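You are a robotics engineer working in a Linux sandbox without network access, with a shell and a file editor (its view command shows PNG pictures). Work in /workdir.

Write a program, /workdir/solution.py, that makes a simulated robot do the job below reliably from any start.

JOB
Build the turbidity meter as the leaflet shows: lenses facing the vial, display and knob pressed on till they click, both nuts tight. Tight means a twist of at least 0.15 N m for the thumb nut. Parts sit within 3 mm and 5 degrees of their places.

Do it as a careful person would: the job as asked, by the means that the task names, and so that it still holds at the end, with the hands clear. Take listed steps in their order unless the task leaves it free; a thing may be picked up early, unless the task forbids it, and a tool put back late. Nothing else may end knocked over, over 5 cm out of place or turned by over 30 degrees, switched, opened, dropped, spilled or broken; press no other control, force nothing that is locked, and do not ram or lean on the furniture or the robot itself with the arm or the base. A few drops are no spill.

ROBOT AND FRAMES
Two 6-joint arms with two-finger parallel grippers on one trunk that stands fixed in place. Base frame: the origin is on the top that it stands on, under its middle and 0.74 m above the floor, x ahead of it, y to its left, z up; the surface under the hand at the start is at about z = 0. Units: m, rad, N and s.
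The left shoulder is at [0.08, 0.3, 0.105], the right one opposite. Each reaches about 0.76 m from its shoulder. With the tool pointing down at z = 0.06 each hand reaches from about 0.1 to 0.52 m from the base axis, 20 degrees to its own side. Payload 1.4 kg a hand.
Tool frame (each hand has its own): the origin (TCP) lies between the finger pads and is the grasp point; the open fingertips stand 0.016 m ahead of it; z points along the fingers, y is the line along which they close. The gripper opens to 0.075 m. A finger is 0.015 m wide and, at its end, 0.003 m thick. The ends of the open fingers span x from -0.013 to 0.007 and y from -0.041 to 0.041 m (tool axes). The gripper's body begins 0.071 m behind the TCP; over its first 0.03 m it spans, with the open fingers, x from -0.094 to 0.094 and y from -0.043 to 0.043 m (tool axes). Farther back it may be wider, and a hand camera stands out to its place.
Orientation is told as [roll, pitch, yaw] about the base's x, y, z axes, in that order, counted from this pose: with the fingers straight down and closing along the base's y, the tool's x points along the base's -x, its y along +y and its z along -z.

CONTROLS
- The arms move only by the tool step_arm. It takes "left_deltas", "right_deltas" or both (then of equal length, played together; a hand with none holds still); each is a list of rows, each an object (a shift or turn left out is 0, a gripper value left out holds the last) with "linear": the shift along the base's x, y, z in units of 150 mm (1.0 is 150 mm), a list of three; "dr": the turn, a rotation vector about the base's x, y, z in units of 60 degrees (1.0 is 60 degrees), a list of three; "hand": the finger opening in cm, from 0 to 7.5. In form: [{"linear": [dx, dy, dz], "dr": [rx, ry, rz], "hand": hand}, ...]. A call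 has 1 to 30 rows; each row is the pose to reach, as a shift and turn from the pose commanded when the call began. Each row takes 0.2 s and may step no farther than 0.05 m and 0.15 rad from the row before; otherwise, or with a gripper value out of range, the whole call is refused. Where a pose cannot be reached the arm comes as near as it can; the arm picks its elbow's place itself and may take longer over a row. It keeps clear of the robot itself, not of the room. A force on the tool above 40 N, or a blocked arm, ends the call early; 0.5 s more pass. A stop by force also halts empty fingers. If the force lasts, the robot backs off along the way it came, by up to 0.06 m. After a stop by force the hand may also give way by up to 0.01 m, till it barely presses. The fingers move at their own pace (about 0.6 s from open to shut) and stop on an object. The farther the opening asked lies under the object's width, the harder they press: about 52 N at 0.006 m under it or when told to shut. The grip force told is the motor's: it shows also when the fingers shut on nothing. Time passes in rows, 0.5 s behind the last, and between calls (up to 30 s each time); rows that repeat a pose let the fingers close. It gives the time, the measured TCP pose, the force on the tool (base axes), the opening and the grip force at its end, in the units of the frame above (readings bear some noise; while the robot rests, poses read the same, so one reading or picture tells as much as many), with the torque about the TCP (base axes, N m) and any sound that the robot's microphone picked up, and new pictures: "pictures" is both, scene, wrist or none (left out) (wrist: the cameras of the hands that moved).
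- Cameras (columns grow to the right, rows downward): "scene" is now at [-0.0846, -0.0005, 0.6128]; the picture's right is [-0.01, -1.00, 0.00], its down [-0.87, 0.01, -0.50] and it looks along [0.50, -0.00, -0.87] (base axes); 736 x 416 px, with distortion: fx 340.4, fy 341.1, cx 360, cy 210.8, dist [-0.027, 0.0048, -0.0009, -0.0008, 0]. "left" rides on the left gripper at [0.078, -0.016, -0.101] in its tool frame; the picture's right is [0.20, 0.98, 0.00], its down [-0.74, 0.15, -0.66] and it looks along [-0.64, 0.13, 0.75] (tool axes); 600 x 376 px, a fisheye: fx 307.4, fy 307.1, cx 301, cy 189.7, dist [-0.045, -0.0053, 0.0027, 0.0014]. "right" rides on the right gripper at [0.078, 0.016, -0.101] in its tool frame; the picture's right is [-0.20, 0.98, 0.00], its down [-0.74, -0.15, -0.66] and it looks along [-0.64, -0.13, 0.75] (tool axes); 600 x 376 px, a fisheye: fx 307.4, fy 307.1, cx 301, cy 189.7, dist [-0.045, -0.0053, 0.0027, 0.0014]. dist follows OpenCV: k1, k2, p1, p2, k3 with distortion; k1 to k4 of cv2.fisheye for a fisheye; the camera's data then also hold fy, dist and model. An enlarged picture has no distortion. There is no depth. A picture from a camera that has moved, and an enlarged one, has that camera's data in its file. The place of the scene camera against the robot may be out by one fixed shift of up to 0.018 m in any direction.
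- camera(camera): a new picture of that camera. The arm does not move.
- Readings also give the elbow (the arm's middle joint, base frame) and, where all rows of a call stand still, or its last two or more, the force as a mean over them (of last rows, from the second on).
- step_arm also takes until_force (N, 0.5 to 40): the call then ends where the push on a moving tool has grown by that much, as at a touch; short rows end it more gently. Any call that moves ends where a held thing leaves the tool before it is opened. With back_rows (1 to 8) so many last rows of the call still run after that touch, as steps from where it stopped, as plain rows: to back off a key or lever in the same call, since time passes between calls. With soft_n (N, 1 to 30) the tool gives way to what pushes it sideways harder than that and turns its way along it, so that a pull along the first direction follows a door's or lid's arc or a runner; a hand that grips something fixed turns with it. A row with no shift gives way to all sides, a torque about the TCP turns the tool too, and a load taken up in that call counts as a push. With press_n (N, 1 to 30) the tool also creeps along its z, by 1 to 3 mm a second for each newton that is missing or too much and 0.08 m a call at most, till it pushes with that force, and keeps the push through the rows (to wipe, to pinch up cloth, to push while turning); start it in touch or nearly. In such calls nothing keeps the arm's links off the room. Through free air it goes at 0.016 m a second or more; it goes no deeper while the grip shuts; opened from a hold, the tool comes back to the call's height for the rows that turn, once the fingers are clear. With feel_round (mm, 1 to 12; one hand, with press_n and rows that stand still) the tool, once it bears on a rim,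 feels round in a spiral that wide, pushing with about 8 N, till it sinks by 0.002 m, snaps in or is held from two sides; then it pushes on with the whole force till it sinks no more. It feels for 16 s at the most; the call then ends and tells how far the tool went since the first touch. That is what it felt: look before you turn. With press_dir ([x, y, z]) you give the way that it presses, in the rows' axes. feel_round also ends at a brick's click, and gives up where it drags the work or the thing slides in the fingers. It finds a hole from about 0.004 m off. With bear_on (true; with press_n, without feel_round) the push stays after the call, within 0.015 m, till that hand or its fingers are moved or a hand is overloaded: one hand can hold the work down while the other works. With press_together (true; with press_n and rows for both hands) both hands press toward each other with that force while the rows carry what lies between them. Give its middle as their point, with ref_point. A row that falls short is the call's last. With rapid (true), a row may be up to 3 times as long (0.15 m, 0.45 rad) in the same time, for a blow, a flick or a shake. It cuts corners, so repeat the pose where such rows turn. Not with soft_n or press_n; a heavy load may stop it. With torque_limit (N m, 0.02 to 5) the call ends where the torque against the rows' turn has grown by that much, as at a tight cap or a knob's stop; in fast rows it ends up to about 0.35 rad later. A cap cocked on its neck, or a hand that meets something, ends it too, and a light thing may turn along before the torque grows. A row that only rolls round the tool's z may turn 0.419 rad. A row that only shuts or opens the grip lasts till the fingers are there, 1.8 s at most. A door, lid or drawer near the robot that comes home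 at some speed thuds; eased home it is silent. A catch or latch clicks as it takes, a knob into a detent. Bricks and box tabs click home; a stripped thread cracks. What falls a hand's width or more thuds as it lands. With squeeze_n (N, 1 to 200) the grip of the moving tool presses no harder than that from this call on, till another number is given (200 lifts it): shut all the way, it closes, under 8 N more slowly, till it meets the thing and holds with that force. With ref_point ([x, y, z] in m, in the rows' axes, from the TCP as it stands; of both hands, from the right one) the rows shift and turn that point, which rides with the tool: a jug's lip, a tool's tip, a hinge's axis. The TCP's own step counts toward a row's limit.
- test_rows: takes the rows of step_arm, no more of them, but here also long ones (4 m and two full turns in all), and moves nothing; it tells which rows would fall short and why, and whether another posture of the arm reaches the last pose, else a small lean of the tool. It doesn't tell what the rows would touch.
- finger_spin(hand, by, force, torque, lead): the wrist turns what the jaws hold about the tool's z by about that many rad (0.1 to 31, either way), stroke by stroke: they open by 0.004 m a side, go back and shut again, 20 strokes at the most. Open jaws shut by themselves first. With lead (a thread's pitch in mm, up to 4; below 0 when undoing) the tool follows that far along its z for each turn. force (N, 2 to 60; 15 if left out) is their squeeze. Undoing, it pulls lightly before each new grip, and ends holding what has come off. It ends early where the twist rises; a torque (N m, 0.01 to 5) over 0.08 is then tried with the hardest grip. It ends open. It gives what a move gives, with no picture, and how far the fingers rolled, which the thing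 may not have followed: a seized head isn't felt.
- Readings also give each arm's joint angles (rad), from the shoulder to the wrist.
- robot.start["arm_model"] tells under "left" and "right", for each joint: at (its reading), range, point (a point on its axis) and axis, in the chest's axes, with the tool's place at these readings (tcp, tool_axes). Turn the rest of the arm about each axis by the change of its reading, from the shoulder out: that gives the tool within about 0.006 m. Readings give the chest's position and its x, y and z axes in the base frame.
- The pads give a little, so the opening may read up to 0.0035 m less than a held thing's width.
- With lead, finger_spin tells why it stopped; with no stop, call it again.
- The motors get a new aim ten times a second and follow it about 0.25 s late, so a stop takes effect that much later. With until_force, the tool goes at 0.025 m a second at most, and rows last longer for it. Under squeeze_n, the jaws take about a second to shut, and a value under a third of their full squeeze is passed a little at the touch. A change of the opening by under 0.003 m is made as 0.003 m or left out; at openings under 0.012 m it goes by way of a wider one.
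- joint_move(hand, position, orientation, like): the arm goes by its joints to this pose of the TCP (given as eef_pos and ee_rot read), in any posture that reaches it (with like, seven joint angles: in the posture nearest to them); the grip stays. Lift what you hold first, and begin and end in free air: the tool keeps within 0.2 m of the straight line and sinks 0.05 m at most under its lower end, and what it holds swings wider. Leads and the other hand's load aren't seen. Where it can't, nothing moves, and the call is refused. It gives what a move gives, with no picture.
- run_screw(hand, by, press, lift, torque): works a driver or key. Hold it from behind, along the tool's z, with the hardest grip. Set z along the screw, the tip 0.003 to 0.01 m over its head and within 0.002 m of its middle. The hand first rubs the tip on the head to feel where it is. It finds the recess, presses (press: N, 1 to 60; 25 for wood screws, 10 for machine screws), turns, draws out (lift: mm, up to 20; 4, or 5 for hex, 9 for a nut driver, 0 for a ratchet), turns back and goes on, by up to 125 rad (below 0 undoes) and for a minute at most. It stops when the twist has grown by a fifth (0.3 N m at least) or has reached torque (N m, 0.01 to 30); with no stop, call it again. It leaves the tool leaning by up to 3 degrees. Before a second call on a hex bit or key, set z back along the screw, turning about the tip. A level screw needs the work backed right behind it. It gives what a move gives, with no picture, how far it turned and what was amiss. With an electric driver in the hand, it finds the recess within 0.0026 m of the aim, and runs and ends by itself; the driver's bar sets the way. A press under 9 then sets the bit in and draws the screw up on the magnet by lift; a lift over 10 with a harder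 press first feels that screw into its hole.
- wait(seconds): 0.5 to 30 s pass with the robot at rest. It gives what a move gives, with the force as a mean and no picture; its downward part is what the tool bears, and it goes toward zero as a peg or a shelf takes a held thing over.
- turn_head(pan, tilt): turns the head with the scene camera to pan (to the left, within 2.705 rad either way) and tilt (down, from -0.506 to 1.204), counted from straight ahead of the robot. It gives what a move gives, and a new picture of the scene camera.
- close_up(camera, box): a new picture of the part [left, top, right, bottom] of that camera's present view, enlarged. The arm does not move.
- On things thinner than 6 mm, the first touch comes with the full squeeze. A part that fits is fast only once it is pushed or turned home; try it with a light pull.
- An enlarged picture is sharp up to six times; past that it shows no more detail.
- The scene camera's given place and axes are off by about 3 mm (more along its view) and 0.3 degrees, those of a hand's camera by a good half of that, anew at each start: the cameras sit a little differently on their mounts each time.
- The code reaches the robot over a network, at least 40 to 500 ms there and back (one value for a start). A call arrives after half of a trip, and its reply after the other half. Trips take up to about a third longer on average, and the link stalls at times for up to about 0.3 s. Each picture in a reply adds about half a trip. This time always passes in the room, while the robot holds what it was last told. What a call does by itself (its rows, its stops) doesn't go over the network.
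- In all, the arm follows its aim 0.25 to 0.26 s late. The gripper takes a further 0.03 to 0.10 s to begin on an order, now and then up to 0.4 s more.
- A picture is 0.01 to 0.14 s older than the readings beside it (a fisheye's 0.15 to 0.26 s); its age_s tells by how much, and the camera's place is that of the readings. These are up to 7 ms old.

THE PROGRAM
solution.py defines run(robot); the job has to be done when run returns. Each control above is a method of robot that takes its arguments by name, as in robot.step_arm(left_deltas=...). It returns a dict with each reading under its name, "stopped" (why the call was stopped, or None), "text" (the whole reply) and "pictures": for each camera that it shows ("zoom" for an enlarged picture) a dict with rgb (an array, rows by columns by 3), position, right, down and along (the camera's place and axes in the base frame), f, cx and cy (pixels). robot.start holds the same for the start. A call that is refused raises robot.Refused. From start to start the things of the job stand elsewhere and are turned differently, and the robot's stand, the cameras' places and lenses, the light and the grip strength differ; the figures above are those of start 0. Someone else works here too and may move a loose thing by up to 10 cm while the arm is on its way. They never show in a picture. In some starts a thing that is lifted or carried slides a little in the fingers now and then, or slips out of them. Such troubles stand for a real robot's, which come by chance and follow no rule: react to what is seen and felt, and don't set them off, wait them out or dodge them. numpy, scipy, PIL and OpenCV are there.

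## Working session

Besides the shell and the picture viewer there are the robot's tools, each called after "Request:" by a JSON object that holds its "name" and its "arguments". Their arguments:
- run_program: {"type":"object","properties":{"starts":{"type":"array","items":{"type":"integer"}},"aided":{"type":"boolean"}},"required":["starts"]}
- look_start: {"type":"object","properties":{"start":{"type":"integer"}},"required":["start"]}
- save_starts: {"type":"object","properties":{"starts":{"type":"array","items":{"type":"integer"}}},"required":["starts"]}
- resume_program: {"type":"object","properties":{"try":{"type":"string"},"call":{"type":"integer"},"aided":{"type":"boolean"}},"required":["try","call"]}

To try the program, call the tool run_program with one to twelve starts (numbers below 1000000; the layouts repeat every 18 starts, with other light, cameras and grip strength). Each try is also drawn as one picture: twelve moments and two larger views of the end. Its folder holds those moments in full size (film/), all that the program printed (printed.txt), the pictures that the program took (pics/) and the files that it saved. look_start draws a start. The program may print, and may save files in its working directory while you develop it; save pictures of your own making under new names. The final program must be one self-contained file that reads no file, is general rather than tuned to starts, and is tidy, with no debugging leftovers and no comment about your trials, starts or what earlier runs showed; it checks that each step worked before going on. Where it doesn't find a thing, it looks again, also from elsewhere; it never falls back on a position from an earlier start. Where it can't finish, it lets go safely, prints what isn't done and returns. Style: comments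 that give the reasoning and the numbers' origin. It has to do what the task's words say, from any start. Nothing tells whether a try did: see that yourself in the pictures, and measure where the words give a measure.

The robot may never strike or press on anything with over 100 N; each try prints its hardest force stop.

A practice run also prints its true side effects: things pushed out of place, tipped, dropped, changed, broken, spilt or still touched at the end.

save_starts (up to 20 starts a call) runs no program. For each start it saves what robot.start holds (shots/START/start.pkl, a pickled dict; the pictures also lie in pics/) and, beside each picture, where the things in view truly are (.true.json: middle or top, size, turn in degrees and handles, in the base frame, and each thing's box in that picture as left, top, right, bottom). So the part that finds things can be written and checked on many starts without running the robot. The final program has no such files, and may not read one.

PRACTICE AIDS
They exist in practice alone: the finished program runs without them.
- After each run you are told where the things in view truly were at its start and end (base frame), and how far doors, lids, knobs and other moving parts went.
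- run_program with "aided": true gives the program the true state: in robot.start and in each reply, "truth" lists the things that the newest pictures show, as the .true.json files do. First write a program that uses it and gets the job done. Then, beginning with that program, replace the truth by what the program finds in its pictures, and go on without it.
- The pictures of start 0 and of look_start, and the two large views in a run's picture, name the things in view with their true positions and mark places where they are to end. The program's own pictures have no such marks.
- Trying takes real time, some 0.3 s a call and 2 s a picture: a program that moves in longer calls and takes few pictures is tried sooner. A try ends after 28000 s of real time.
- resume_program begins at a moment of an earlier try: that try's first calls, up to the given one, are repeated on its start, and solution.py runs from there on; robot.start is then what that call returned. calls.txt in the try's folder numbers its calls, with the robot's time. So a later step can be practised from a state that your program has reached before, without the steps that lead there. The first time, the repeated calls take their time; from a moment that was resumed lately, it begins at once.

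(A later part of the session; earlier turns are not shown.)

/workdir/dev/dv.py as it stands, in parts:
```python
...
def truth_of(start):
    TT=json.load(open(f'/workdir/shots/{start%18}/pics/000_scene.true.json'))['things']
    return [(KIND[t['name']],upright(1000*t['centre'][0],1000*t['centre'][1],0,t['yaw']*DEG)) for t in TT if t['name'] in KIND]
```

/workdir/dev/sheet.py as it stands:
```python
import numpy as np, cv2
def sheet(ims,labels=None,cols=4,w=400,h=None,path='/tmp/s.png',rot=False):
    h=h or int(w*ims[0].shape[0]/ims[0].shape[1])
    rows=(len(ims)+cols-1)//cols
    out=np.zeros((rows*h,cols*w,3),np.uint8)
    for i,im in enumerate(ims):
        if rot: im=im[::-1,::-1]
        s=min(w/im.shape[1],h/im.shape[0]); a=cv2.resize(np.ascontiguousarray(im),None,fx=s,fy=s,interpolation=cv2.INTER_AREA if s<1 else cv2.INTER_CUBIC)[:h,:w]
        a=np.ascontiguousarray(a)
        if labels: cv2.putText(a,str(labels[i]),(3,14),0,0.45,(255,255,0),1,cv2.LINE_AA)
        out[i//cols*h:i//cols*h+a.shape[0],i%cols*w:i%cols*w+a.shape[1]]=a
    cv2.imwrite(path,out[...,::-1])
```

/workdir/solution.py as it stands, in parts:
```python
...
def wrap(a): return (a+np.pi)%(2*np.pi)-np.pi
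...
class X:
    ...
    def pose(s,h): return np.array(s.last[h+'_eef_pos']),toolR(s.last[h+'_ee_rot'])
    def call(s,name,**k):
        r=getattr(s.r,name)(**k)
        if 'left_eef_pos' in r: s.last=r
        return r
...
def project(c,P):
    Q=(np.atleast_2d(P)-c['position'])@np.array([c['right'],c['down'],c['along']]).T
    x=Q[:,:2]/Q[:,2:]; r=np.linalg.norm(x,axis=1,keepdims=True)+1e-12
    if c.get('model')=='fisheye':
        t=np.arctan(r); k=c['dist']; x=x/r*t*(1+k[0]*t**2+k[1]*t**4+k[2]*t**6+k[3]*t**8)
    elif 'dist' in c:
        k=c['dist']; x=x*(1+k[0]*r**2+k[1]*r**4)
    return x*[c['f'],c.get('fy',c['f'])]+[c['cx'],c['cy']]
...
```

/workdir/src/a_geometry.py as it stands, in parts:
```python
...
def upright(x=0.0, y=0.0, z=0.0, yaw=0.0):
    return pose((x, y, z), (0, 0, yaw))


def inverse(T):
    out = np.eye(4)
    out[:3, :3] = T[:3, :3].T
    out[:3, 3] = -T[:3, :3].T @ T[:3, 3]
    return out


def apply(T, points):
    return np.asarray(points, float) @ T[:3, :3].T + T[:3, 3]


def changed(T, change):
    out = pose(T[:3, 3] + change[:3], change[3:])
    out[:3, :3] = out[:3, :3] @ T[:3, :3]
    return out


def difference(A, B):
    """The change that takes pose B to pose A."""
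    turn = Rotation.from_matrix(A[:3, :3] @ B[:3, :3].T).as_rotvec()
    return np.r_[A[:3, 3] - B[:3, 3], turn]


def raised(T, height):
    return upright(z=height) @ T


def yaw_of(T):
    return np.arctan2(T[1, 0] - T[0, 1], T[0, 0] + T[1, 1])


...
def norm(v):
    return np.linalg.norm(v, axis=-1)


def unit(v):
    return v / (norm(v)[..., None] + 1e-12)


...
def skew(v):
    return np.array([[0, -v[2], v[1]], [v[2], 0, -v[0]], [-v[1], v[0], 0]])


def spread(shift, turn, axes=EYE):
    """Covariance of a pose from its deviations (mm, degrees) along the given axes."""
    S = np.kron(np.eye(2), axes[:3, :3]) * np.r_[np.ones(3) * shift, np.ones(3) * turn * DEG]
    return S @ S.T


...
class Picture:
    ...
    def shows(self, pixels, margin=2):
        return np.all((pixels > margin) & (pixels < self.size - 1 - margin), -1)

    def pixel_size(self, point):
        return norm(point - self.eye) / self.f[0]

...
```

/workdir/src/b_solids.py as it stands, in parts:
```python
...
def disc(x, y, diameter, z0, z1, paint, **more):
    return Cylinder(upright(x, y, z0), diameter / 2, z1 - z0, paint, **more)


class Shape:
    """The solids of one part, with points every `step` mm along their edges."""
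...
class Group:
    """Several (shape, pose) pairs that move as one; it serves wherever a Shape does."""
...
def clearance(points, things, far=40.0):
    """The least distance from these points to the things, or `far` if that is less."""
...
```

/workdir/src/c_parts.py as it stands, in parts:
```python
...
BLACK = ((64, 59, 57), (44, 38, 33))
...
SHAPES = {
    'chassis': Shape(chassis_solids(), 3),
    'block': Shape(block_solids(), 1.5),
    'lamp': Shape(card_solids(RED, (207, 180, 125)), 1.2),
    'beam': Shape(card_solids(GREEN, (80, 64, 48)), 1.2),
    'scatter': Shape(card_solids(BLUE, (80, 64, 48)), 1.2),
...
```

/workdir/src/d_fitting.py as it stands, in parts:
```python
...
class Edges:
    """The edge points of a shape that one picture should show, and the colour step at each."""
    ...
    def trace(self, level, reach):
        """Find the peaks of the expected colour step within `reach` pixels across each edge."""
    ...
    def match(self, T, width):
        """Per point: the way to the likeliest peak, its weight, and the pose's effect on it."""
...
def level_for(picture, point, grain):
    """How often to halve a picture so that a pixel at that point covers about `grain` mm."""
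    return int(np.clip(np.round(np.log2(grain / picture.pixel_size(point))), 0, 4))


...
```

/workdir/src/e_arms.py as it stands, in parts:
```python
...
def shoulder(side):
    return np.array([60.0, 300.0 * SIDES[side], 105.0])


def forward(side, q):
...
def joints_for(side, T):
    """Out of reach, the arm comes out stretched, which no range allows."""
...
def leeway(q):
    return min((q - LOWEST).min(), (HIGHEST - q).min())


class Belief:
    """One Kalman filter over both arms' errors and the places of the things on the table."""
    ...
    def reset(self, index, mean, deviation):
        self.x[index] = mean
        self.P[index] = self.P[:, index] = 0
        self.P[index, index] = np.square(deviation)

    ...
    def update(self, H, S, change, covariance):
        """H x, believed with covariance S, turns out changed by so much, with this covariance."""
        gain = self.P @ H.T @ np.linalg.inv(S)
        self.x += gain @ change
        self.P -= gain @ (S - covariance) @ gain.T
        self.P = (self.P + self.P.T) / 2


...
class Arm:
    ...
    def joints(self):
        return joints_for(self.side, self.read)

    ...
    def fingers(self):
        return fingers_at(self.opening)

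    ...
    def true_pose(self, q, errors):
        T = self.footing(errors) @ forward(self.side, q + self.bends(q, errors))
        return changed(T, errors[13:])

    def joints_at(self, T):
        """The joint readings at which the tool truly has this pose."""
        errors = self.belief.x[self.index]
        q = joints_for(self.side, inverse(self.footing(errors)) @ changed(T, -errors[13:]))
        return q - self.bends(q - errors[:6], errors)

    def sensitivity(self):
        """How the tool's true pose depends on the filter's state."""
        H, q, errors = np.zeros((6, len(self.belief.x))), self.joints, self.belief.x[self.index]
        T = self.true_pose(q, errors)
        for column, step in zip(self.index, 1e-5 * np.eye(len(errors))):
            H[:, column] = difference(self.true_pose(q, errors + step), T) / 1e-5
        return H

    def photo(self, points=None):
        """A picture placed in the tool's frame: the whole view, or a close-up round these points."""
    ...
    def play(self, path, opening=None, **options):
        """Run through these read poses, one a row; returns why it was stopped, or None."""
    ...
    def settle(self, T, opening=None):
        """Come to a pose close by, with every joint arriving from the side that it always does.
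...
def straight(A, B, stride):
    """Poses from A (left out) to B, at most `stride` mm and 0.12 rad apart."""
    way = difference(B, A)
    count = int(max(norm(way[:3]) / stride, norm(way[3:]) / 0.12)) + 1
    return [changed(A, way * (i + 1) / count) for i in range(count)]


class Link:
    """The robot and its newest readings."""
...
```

```bash
cd /workdir; cat > src/f_bench.py <<'EOF'


# ----------------------------------------------------------------------------
# The things on the table, and measuring them with a hand camera.
# ----------------------------------------------------------------------------

SURE = 0.5  # the share of a model's edges that a true match shows at the least


class Thing:
    """A part. The filter holds its x, y and yaw; `rest` is how it stands or lies there."""

    def __init__(self, belief, kind, T):
        self.belief, self.kind, self.shape = belief, kind, SHAPES[kind]
        self.index = belief.add(np.zeros(3), np.ones(3))
        self.seat = None  # its pose in the chassis, once it is built in
        self.put(T)

    def put(self, T, shift=1.5, turn=3.0):
        yaw = yaw_of(T)
        self.belief.reset(self.index, (*T[:2, 3], yaw), (shift, shift, turn * DEG))
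        self.rest = inverse(upright(*T[:2, 3], 0, yaw)) @ T

    def loosen(self, shift, turn):
        self.belief.loosen(self.index, np.diag([shift, shift, turn * DEG]) ** 2)

    @property
    def T(self):
        x, y, yaw = self.belief.x[self.index]
        return upright(x, y, 0, yaw) @ self.rest


class Bench:
    """All that is known of the table."""

    def __init__(self, robot):
        self.link, self.belief = Link(robot), Belief()
        self.arms = [Arm(self.link, self.belief, side) for side in SIDES]
        self.things, self.clutter = [], []

    def first(self, kind):
        return next(thing for thing in self.things if thing.kind == kind)

    @property
    def chassis(self):
        return self.first('chassis')

    @property
    def loose(self):
        held = [arm.held for arm in self.arms]
        return [thing for thing in self.things if thing.seat is None and thing not in held]

    def model(self, thing, without=None):
        """A thing's shape; the chassis comes with all that is built into it."""
        if thing.kind != 'chassis':
            return thing.shape
        return Group([(thing.shape, EYE)] + [(part.shape, part.seat) for part in self.things
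                                             if part.seat is not None and part is not without])

    def standing(self, without=None):
        return [(self.model(thing, without), thing.T) for thing in self.loose if thing is not without]

    def scene(self, arm, without=None):
        """What this arm's camera may see, in the tool's frame."""
        back = inverse(arm.tool)
        things = [(shape, back @ T) for shape, T in self.standing(without)] + [(arm.fingers, EYE)]
        if arm.held not in (None, without):
            things.append((arm.held.shape, arm.grip))
        return things

    def expect(self, arm, thing):
        """A thing's pose in the tool's frame, how that depends on the state, and its covariance."""
        tool, T = arm.tool, thing.T
        H = -arm.sensitivity()
        H[:3] -= skew(T[:3, 3] - tool[:3, 3]) @ H[3:]
        H[[0, 1, 5], thing.index] = 1
        H = np.kron(np.eye(2), tool[:3, :3].T) @ H
        # The models themselves are good to a tenth of a millimetre.
        return inverse(tool) @ T, H, H @ self.belief.P @ H.T + spread(0.12, 0.12)

    def observe(self, arm, pictures, thing, least=SURE):
        """Find a thing near where it is believed to be, and learn from it. Returns if it was found."""
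        prior, H, S = self.expect(arm, thing)
        doubt, turn = np.sqrt(np.diag(S)[:3].max()), np.sqrt(S[5, 5])
        shape = self.model(thing)
        step = 3 / shape.reach
        count = 0 if thing.kind in ROUND else min(6, int(2.5 * turn / step + 0.5))
        fit = locate(pictures, shape, prior, S, self.scene(arm, thing), min(45, 3 * doubt + 2),
                     step * np.arange(-count, count + 1), up=arm.tool[2, :3])
        change = difference(fit.T, prior)
        # 35 is far out in the tail of the chi-square with six degrees of freedom.
        if fit.quality < least or fit.count < 30 or change @ np.linalg.solve(S, change) > 35:
            return False
        # The filter is linear, so a large change is trusted to some percent only.
        rough = np.linalg.inv(fit.covariance + spread(0.03 * norm(change[:3]), 0.03 * norm(change[3:]) / DEG))
        self.belief.update(H, S, change, np.linalg.inv(rough + 1e-3 * np.linalg.inv(S)))
        return True

    def in_view(self, arm, thing):
        """The size in pixels of what the camera shows of a thing, or 0."""
        corners = apply(inverse(arm.tool) @ thing.T, thing.shape.corners)
        shown = arm.lens.shows(arm.lens.project(corners), 10).mean()
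        distance = norm(corners.mean(0) - arm.lens.eye)
        size = thing.shape.reach * arm.lens.f[0] / distance
        return size * shown if shown > 0.6 and distance < 420 else 0

    def look_round(self, arm, most=6):
        """Learn the arm's errors from the largest things in its whole view."""
        picture = arm.photo()
        things = [thing for thing in self.loose if thing.kind != 'vial' and self.in_view(arm, thing) > 12]
        things.sort(key=lambda thing: -self.in_view(arm, thing))
        return sum(self.observe(arm, [picture], thing, 0.6) for thing in things[:most])

    def measure_grip(self, arm, pictures, shift, turn):
        """Measure how the held part sits in the fingers. Returns if it was found there."""
        fit = locate(pictures, arm.held.shape, arm.grip, spread(shift, turn), self.scene(arm, arm.held),
                     reach=2 * max(np.max(shift), 1.0), up=unit(arm.grip[:3, 3] - arm.lens.eye))
        if fit.quality > SURE:
            arm.grip = fit.T
        return fit.quality > SURE
EOF
cat >> src/c_parts.py <<'EOF'


ROUND = ('nut', 'knob', 'vial', 'hood')
EOF
cat > src/g_planning.py <<'EOF'


# ----------------------------------------------------------------------------
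# Choosing grasps and ways.
# ----------------------------------------------------------------------------

# Per part: the width across its y, and where the fingertips go: x, and height over its foot.
# The tips stay 2.5 mm or more over the table and over the rim of the part's seat. The board has
# only 2.5 mm of edge over its rim, so it is taken by its header.
GRASPS = {
    'chassis': (60, 0, 2.5), 'block': (46, 0, 7.5), 'lamp': (8.1, 0, 19), 'beam': (8.1, 0, 19),
    'scatter': (8.1, 0, 19), 'battery': (42, 0, 10), 'board': (14, -7, 12), 'display': (30, 0, 3),
    'cover': (60, -3, 14), 'nut': (23.5, 0, 6), 'vial': (24.8, 0, 47), 'knob': (18.5, 0, 4),
    'hood': (40, 0, 12),
}
CARDS = ('lamp', 'beam', 'scatter')
TIP = pose((0, 0, 16))  # the fingertips in the tool's frame


class Grasp:
    def __init__(self, T, width, pitch):
        self.T, self.width, self.pitch = T, width, pitch
        self.opening = min(75.0, width + 12)


def grasps_of(kind, pitches=(0,)):
    width, x, z = GRASPS[kind]
    ways = [(0, width), (180, width)]
    if kind in CARDS:
        ways += [(90, 20), (270, 20)]
    if kind in ROUND:
        ways = [(yaw, width) for yaw in range(0, 360, 20)]
    return [Grasp(upright(x, 0, z + 5 * abs(np.sin(pitch * DEG)), yaw * DEG) @ pose(turn=(0, pitch * DEG, 0))
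                  @ DOWN @ inverse(TIP), across, abs(pitch))
            for pitch in pitches for yaw, across in ways]


def block_points(x, y, z, step):
    """Points on the faces of a box with these (low, high) ranges."""
    ticks = [np.linspace(low, high, int((high - low) / step) + 2) for low, high in (x, y, z)]
    grid = np.stack(np.meshgrid(*ticks), -1).reshape(-1, 3)
    return grid[np.any((grid == grid.min(0)) | (grid == grid.max(0)), 1)]


def finger_points():
    """Points on a finger's pad and back, closer together than a stud is thick."""
    points = []
    for z in np.arange(16, -57, -4.0):
        back, thick = -4 - 0.92 * (16 - z), np.interp(-z, (-16, 16, 56), (2.5, 8, 25))
        for x in np.linspace(6.9, back, int((6.9 - back) / 5) + 2):
            points += [(x, 0, z), (x, np.interp(x, (back, 6.9), (min(thick, 5), thick)), z)]
    return np.array(points)


FINGER_POINTS = finger_points()
BODY_POINTS = np.vstack([block_points((-100, 22), (-62, 62), (-100, -57), 14),  # the fingers' slides
                         block_points((22, 96), (-43, 43), (-125, -71), 14),  # the camera
                         block_points((-94, 6), (-45, 45), (-250, -100), 30)])  # the wrist


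def hand_points(opening):
    return np.vstack([(FINGER_POINTS + [0, opening / 2, 0]) * [1, side, 1] for side in (1, -1)])


FIXTURES = [(Shape([disc(0, 0, 110, 0, 30, BLACK), disc(-15, 0, 90, 0, 600, BLACK),
                    *(disc(60, y, 110, 0, 160, BLACK) for y in (-300, 300))], 50), EYE)]


def room(T, opening, things):
    """The clearance of a hand at this pose; the body counts 8 mm larger than it is."""
    tips, body = apply(T, hand_points(opening)), apply(T, BODY_POINTS)
    return min(clearance(tips, things, 12), clearance(body, things, 20) - 8, body[:, 2].min() - 8)


def within_reach(arm, T):
    """The joints for this pose, with the tool leaned outward as far as that is needed."""
    outward = unit((T[:3, 3] - shoulder(arm.side)) * [1, 1, 0])
    for lean in np.arange(0, 50, 2) * DEG:
        q = arm.joints_at(changed(T, np.r_[0, 0, 0, lean * np.cross(outward, UP)]))
        if min(q[2] - LOWEST[2], HIGHEST[3] - q[3]) > 0:
            break
    return q


def outline_of(shape):
    """Points round a carried thing."""
    return block_points(*zip(shape.corners.min(0), shape.corners.max(0)), 6)


def route(arm, goal, things, opening, floor):
    """Read poses that take the hand up, across and down to the goal, as low as is clear."""
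    start, errors = arm.tool, arm.belief.x[arm.index]
    points = np.vstack([hand_points(opening), BODY_POINTS])
    if arm.held:
        points = np.vstack([points, apply(arm.grip, outline_of(arm.held.shape))])
    first, last = arm.joints, within_reach(arm, goal)
    count = int(max(np.abs(last - first) / [0.07, 0.07, 0.1, 0.1, 0.1, 0.11])) + 1
    across = [arm.true_pose(q, errors) for q in np.linspace(first, last, count + 1)]
    for height in np.arange(max(start[2, 3], goal[2, 3], floor), 220, 12):
        high = [raised(T, height - T[2, 3]) for T in across]
        poses = (arm.true_pose(within_reach(arm, T), errors) for T in high[1:-1])
        if all(clearance(apply(T, points), things, 10) > 8 for T in poses):
            break
    path = straight(start, high[0], 25) + high[1:] + straight(high[-1], goal, 25)
    return [forward(arm.side, within_reach(arm, T)) for T in path]
EOF
cat > src/h_handling.py <<'EOF'


# ----------------------------------------------------------------------------
# Picking up and setting down.
# ----------------------------------------------------------------------------

class Trouble(Exception):
    """A step did not work."""


def follow(arm, path, opening=None):
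    """Play a path of any length, with rows put in wherever two poses lie too far apart."""
    rows = [T for A, B in zip([arm.read] + path, path) for T in straight(A, B, 42)]
    for i in range(0, len(rows), 28):
        # Between calls the reading stands for the pose last commanded; so the rows go on from it.
        stopped = arm.play(straight(arm.read, rows[i], 42) + rows[i + 1:i + 28], opening)
        if stopped:
            raise Trouble(f'the {arm.side} arm was stopped on its way: {stopped}')


class Handler(Bench):
    def obstacles(self, without=None):
        return self.standing(without) + self.clutter + FIXTURES

    def travel(self, arm, goal, opening=None):
        for other in self.arms:
            if other is not arm:
                self.park(other)
        width = max(arm.opening, opening or 0)
        follow(arm, route(arm, goal, self.obstacles(), width, 0 if arm.held else 95), opening)

    def park(self, arm):
        """Swing an arm out to its side, out of the other's way and of the head camera's view."""
        q = np.array([1.7 * SIDES[arm.side], -0.2, 1.7, 1.3, 0, 0])
        if abs(arm.joints[0] - q[0]) > 0.2:
            goal = arm.true_pose(q, self.belief.x[arm.index])
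            follow(arm, route(arm, goal, self.obstacles(), arm.opening, 120))

    def come_to(self, arm, T, within, opening=None):
        """Settle at a pose till the readings agree with it."""
        for _ in range(4):
            if arm.settle(T, opening):
                raise Trouble(f'the {arm.side} hand met something')
            miss = difference(arm.tool, T)
            if norm(miss[:3]) + 30 * norm(miss[3:]) < within:
                break

    def close_look(self, arm, thing, margin=8):
        corners = block_points(*zip(thing.shape.low - margin, thing.shape.high + margin), 60)
        return arm.photo(apply(inverse(arm.tool) @ thing.T, corners))

    def pick(self, arm, thing, grasp):
        tips = (grasp.T @ TIP)[2, 3]
        over = GRASP_TOPS.get(thing.kind, thing.shape.high[2]) - tips
        self.travel(arm, raised(thing.T @ grasp.T, over + 22), grasp.opening)
        thing.loosen(1.5, 2)
        self.look_round(arm)
        for _ in range(3):
            self.come_to(arm, raised(thing.T @ grasp.T, over + 4), 0.8)
            if not self.observe(arm, [self.close_look(arm, thing)], thing):
                raise Trouble(f'the {thing.kind} is not where it was')
            miss = difference(arm.tool, raised(thing.T @ grasp.T, over + 4))
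            if norm(miss[:3]) + 30 * norm(miss[3:]) < 1.2:
                break
        goal = thing.T @ grasp.T
        arm.play([forward(arm.side, arm.joints_at(T)) for T in straight(arm.tool, goal, 8)])
        arm.play([arm.read], 0, squeeze_n=25)
        arm.held, arm.grip = thing, inverse(arm.tool) @ thing.T


GRASP_TOPS = {'chassis': 17, 'cover': 39, 'board': 25}
EOF
cat > dev/tail.py <<'EOF'


# ---- development only ----
import pickle, time as _time, traceback
np.set_printoptions(precision=2, suppress=True, linewidth=200)
KIND={'meter chassis':'chassis','optics block':'block','lamp card':'lamp','beam sensor card':'beam','scatter sensor card':'scatter','main board':'board','battery pack':'battery','display module':'display','meter cover':'cover','thumb nut':'nut','reading knob':'knob','measuring vial':'vial','light hood':'hood'}
_F=open('log.txt','w'); _N=[0]; _LINK=[None]
def say(*a): print(*a,file=_F,flush=True)
def dv(d): return np.r_[d[:3],d[3:]/DEG]
_call=Link.call
def _logged(self,name,**k):
    _LINK[0]=self; before=self.last; r=_call(self,name,**k); _N[0]+=1
    if 'left_eef_pos' in r and name!='turn_head':
        hs=[h for h in SIDES if h+'_deltas' in k or k.get('hand')==h]
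        for h in hs:
            n=len(k.get(h+'_deltas',[])); o={a:b for a,b in k.items() if 'deltas' not in a and a!='hand'}
            say(f"#{_N[0]} t={r['t']:.0f} {name[:4]} {h[0]} n={n}",(1000*np.array(r[h+'_eef_pos'])).round(1),'F',np.array(r[h+'_wrist_force']),'Tz',r[h+'_ft_torque'][2],'w',round(1000*r[h+'_gripper_width'],1),r[h+'_grasp_force'],o or '',r['stopped'] or '')
        extra=[l for l in r['text'].split('\n') if not l.startswith(('t:','left_','right_','chest','head pan'))]
        if extra: say('      TEXT',' | '.join(extra)[:600])
        keys=set(r)-set(before)-{'stopped','text','pictures','truth'}
        if keys: say('      KEYS',{a:r[a] for a in keys})
    return r
Link.call=_logged
_locate=locate; _K=[0]
def locate(pictures,shape,prior,covariance,others=(),*a,**k):
    t=_time.process_time(); f=_locate(pictures,shape,prior,covariance,others,*a,**k); _K[0]+=1
    name=next((n for n,s in SHAPES.items() if s is shape),'group')
    say(f'   fit{_K[0]} {name} q={f.quality:.2f} n={f.count}','d',dv(difference(f.T,prior)),'sd',dv(np.sqrt(np.diag(f.covariance))),f'{_time.process_time()-t:.1f}s')
    if pictures[0].model is None or f.quality<0.5:
        pic=pictures[0]; im=(255*(pic.rgb/255.)**0.75).astype(np.uint8)
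        e=Edges(pic,shape,f.T,others,pic.pixel_size(f.T[:3,3]),most=500)
        if len(e.points):
            e.trace(level_for(pic,f.T[:3,3],0.12),5); g,w,J=e.match(f.T,2*max(0.12/pic.pixel_size(f.T[:3,3]),0.5*e.scale))
            for p,ww in zip(e.pixels,w): cv2.circle(im,tuple((p*16).astype(int)),18,(0,255,0) if ww>0.4 else (255,0,0),-1,cv2.LINE_AA,4)
        cv2.imwrite(f'fit{_K[0]:03d}.jpg',im[::-1,::-1,::-1],[cv2.IMWRITE_JPEG_QUALITY,88])
    return f
def truth_things(reply):
    return [(KIND[t['name']],t) for t in reply.get('truth',[]) if t['name'] in KIND]
def truth_survey(b):
    for arm in b.arms: b.park(arm)
    seen={}
    for pan in (0,0.6,-0.6):
        for k,t in truth_things(b.link.call('turn_head',pan=pan,tilt=1.0)): seen[k,round(t['centre'][0],2),round(t['centre'][1],2)]=t
    for (k,_,_),t in seen.items(): b.things.append(Thing(b.belief,k,upright(1000*t['centre'][0],1000*t['centre'][1],0,t['yaw']*DEG)))
    b.link.call('turn_head',pan=0,tilt=1.0)
    say('things',[t.kind for t in b.things])
def tell_truth(b,kinds=None):
    T=truth_things(b.link.call('camera',camera='scene')); c=[t for k,t in T if k=='chassis']
    C=upright(1000*c[0]['centre'][0],1000*c[0]['centre'][1],0,c[0]['yaw']*DEG) if c else b.chassis.T
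    for k,t in T:
        if kinds is None or k in kinds:
            p=apply(inverse(C),1000*np.array(t['centre']))
            say('   TRUTH',k,t['centre'],'in chassis',p.round(1),'foot',round(p[2]-500*t['size'][2],1),'yaw',round(wrap(t['yaw']*DEG-yaw_of(C))/DEG,1),'tilt',t.get('tilt'))
EOF
cat > dev/build.sh <<'EOF'
#!/bin/bash
# usage: build.sh [extra files]
cd /workdir; cat src/*.py "$@" > solution.py; python3 -m py_compile solution.py && wc -l solution.py
EOF
chmod +x dev/build.sh
cat > /tmp/t4.py <<'EOF'
import sys; sys.path.insert(0,'/workdir/dev')
from dv import *
SE={'block':upright(-48,0,12),'lamp':upright(-69.07,-6,15,np.pi/2),'beam':upright(-26.93,-6,15,-np.pi/2),'scatter':upright(-48,15.03,15),'battery':upright(68,0,12),'board':upright(18,0,12),'display':upright(8,0,32),'cover':upright(0,0,12),'nut':upright(91,0,51),'vial':upright(-48,-6,15),'knob':upright(37.5,0,52),'hood':upright(-48,-6,51)}
for st in range(18):
    W=truth_of(st); C=[T for k,T in W if k=='chassis'][0]; bad=[]
    for k,T in W:
        if k=='chassis': continue
        ok=False
        for h in SIDES:
            for g in grasps_of(k):
                ends=[SE[k]@upright(yaw=a*DEG) for a in (range(0,360,30) if k in ROUND else (0,180) if k=='battery' else (0,))]
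                if leeway(joints_for(h,raised(T@g.T,15)))>0.03 and any(leeway(joints_for(h,raised(C@E@g.T,25)))>0.03 for E in ends): ok=True
        if not ok: bad.append(k)
    print(st,len(W),C[:2,3],round(yaw_of(C)/DEG),bad)
EOF
python3 /tmp/t4.py
```

```text
0 14 [188. 105.] -23 []
1 14 [169.  59.] -173 []
2 14 [252. -18.] 22 ['cover']
3 14 [179.  36.] 85 []
4 14 [243. 356.] -105 ['beam', 'display', 'nut']
5 14 [192.  17.] -169 []
6 14 [316.  40.] -84 ['board', 'cover', 'display']
7 14 [299. 175.] -89 ['board']
8 14 [201. -50.] 162 []
9 14 [157.  82.] -175 []
10 14 [169. -74.] 3 []
11 14 [193. -39.] -155 ['display']
12 14 [238.  70.] 17 ['display', 'nut', 'nut']
13 14 [275.  79.] -8 ['block', 'lamp', 'nut']
14 13 [204.  44.] -165 ['scatter']
15 14 [ 139. -144.] -6 []
16 14 [304.  79.] 14 ['battery', 'cover', 'display', 'nut', 'knob']
17 14 [301. -15.] -83 ['block', 'cover']
```

```bash
cd /workdir; cat > dev/e1.py <<'EOF'
SE={'block':(None,upright(-48,0,12),4.5),'lamp':('block',upright(-21.07,-6,3,np.pi/2),16),'beam':('block',upright(21.07,-6,3,-np.pi/2),16),'scatter':('block',upright(0,15.03,3),16),
'battery':(None,upright(68,0,12),7.2),'board':(None,upright(18,0,12),4.5),'display':('board',upright(-10,0,19.7),6),'cover':(None,upright(0,0,12),52)}
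def seat_of(b,k):
    base,T,entry=SE[k]
    return T if base is None else b.first(base).seat@T
def choose(b,thing):
    best=[]
    for arm in b.arms:
        for g in grasps_of(thing.kind):
            for flip in ((0,np.pi) if thing.kind=='battery' else (0,)):
                A=thing.T@g.T; B=b.chassis.T@seat_of(b,thing.kind)@upright(yaw=flip)@g.T
                l=min(leeway(arm.joints_at(T)) for T in (A,raised(A,15),B,raised(B,25)))
                if l<0: continue
                r=min(room(A,g.opening,b.obstacles(thing)),room(B,g.width+5,b.obstacles(thing)))
                best.append((min(l,0.3)*10+min(r,4)+(2 if g.width==20 else 0),arm,g,flip,l,r))
    best.sort(key=lambda x:-x[0]); say('choices',[(x[1].side,x[2].width,round(x[4],2),round(x[5],1)) for x in best])
    return best[0][1:4]
def look_insert(b,arm,thing,flip):
    base=SE[thing.kind][0]
    full=arm.photo(); S=inverse(arm.tool)@b.chassis.T@seat_of(b,thing.kind)@upright(yaw=flip)
    zoom=arm.photo(np.vstack([apply(arm.grip,thing.shape.corners),apply(S,outline_of(thing.shape)*[1.3,1.3,0]),apply(inverse(arm.tool)@b.chassis.T@b.first(base).seat,b.first(base).shape.corners) if base else apply(S,[[0,0,0]])]))
    b.observe(arm,[full,zoom],b.chassis)
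    if base:
        part=b.first(base); C=inverse(arm.tool)@b.chassis.T
        f=locate([zoom],part.shape,C@part.seat,spread([.5,.5,.05],[.1,.1,.7],C),b.scene(arm,part)); part.seat=inverse(C)@f.T
    b.measure_grip(arm,[zoom],[.4,.3,.3],[.3,.7,.3])
def run(robot):
    b=Handler(robot); _LINK[0]=b.link; truth_survey(b)
    for k in ('block','lamp','beam','scatter','battery','board','display'):
      try:
        thing=b.first(k); arm,g,flip=choose(b,thing); say('=====',k,arm.side)
        b.pick(arm,thing,g); say('grip',dv(difference(arm.grip,inverse(g.T))))
        arm.grip[1,3]=0
        arm.play([raised(arm.read,12)])
        b.measure_grip(arm,[arm.photo(apply(arm.grip,outline_of(thing.shape)*1.2))],[1,.5,.7],[.5,2,.5]); say('grip',dv(difference(arm.grip,inverse(g.T))))
        entry=SE[k][2]; goal=lambda h: raised(b.chassis.T@seat_of(b,k)@upright(yaw=flip),h)@inverse(arm.grip)
        b.travel(arm,goal(entry+15)); b.chassis.loosen(1,0.5)
        look_insert(b,arm,thing,flip)
        for i in range(4):
            b.come_to(arm,goal(entry+3),0.4); look_insert(b,arm,thing,flip)
            miss=difference(arm.tool@arm.grip,goal(entry+3)@arm.grip); say('  MISS',dv(miss))
            if norm(miss[:2])+20*norm(miss[3:])<0.4: break
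        T0=arm.tool; r0=arm.read; path=lambda h: forward(arm.side,arm.joints_at(raised(T0,-h))); done=0
        for h in np.r_[np.linspace(0,entry+3,4)[1:],entry+5,entry+7]:
            arm.play([changed(arm.read,difference(path(h),path(done)))]); done=h
            say('    cmd',round(h-entry-3,1),'over seat',dv(difference(arm.tool@arm.grip,goal(0)@arm.grip)))
        if k=='display': arm.play([arm.read]*5,press_n=25); say('    pressed',dv(difference(arm.tool@arm.grip,goal(0)@arm.grip)))
        arm.play([raised(arm.read,2)]); arm.play([arm.read],g.width+6)
        thing.seat=seat_of(b,k)@upright(yaw=flip); arm.held=None
        arm.play(straight(arm.read,raised(arm.read,30),15)); b.chassis.loosen(1,0.5)
        b.observe(arm,[arm.photo()],b.chassis)
        C=inverse(arm.tool)@b.chassis.T
        f=locate([b.close_look(arm,b.chassis) if 0 else arm.photo(apply(C@thing.seat,outline_of(thing.shape)*1.3))],thing.shape,C@thing.seat,spread([1,1,3],[2,2,2],C),b.scene(arm,thing),reach=4)
        say('   SEATED',k,dv(difference(inverse(C)@f.T,thing.seat)))
      except Exception:
        say(traceback.format_exc()); break
    for arm in b.arms: b.park(arm)
    tell_truth(b)
EOF
dev/build.sh dev/tail.py dev/e1.py
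```

```text
1248 solution.py
```

Request:
{"name": "run_program", "arguments": {"starts": [0,8], "aided": true}}

```text
start 0: the program ran to its end; ended at 476 s after 370 calls; force stops 0; side effects: none; picture: runs/008_start0/film.png
truly, at the start (base frame, m): meter chassis middle [0.188, 0.105, 0.032], turned -23.0 degrees; optics block middle [0.297, 0.332, 0.01], turned 41.0 degrees; lamp card middle [0.328, 0.13, 0.017], turned -111.0 degrees; beam sensor card middle [0.388, 0.253, 0.017], turned -73.0 degrees; scatter sensor card middle [0.229, 0.201, 0.017], turned -61.0 degrees; main board middle [0.312, -0.271, 0.025], turned -172.0 degrees; battery pack middle [0.255, -0.147, 0.011], turned 31.0 degrees; meter cover middle [0.449, 0.11, 0.023], turned 83.0 degrees; measuring vial middle [0.183, 0.32, 0.031], turned -134.0 degrees; light hood middle [0.458, 0.287, 0.017], turned 70.0 degrees; display module middle [0.368, -0.024, 0.007], turned 88.0 degrees; thumb nut middle [0.314, -0.015, 0.009], turned 43.0 degrees; thumb nut middle [0.395, -0.331, 0.009], turned -11.0 degrees; reading knob middle [0.356, -0.199, 0.009], turned -177.0 degrees; knurled rotor nut middle [0.37, -0.455, 0.007], turned 90.0 degrees; rotor plate middle [0.28, -0.47, 0.004], turned -95.0 degrees
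truly, at the end (base frame, m): meter chassis middle [0.188, 0.105, 0.032], turned -23.0 degrees; optics block middle [0.143, 0.124, 0.022], turned -23.0 degrees; lamp card middle [0.122, 0.127, 0.032], turned 66.0 degrees; beam sensor card middle [0.16, 0.11, 0.032], turned -113.0 degrees; scatter sensor card middle [0.149, 0.138, 0.032], turned -24.0 degrees; main board middle [0.205, 0.099, 0.037], turned -23.0 degrees; battery pack middle [0.251, 0.079, 0.023], turned 157.0 degrees; meter cover middle [0.449, 0.11, 0.023], turned 83.0 degrees; measuring vial middle [0.183, 0.32, 0.031], turned -134.0 degrees; light hood middle [0.458, 0.287, 0.017], turned 70.0 degrees; display module middle [0.196, 0.103, 0.04], turned -23.0 degrees; thumb nut middle [0.314, -0.015, 0.009], turned 43.0 degrees; thumb nut middle [0.395, -0.331, 0.009], turned -11.0 degrees; reading knob middle [0.356, -0.199, 0.009], turned -177.0 degrees; pump rotor middle [0.275, -0.56, 0.016], turned -84.0 degrees; rotor plate middle [0.28, -0.47, 0.004], turned -95.0 degrees

start 8: the program ran to its end; ended at 367 s after 233 calls; force stops 0; side effects: none; picture: runs/008_start8/film.png
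truly, at the start (base frame, m): meter chassis middle [0.201, -0.05, 0.032], turned 162.0 degrees; optics block middle [0.267, 0.132, 0.01], turned 166.0 degrees; lamp card middle [0.475, 0.135, 0.017], turned -76.0 degrees; beam sensor card middle [0.377, 0.275, 0.017], turned -88.0 degrees; scatter sensor card middle [0.23, 0.192, 0.017], turned -56.0 degrees; main board middle [0.368, -0.294, 0.025], turned 154.0 degrees; battery pack middle [0.36, 0.147, 0.011], turned -64.0 degrees; meter cover middle [0.388, 0.006, 0.023], turned -100.0 degrees; measuring vial middle [0.292, 0.301, 0.031], turned -11.0 degrees; light hood middle [0.259, 0.378, 0.017], turned 137.0 degrees; display module middle [0.169, 0.076, 0.007], turned -9.0 degrees; thumb nut middle [0.283, 0.061, 0.009], turned 139.0 degrees; thumb nut middle [0.433, -0.147, 0.009], turned 131.0 degrees; reading knob middle [0.303, -0.171, 0.009], turned 5.0 degrees; knurled rotor nut middle [0.37, -0.455, 0.007], turned 90.0 degrees; rotor plate middle [0.28, -0.47, 0.004], turned -95.0 degrees
truly, at the end (base frame, m): meter chassis middle [0.201, -0.05, 0.032], turned 162.0 degrees; optics block middle [0.246, -0.065, 0.022], turned 162.0 degrees; lamp card middle [0.268, -0.066, 0.032], turned -108.0 degrees; beam sensor card middle [0.228, -0.053, 0.032], turned 72.0 degrees; scatter sensor card middle [0.241, -0.079, 0.032], turned 162.0 degrees; main board middle [0.368, -0.294, 0.025], turned 154.0 degrees; battery pack middle [0.36, 0.147, 0.011], turned -64.0 degrees; meter cover middle [0.388, 0.006, 0.023], turned -100.0 degrees; measuring vial middle [0.292, 0.301, 0.031], turned -11.0 degrees; light hood middle [0.259, 0.378, 0.017], turned 137.0 degrees; display module middle [0.169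, 0.076, 0.007], turned -9.0 degrees; thumb nut middle [0.283, 0.061, 0.009], turned 139.0 degrees; thumb nut middle [0.433, -0.147, 0.009], turned 131.0 degrees; reading knob middle [0.303, -0.171, 0.009], turned 5.0 degrees; pump rotor middle [0.275, -0.56, 0.016], turned -84.0 degrees; rotor plate middle [0.28, -0.47, 0.004], turned -95.0 degrees
```

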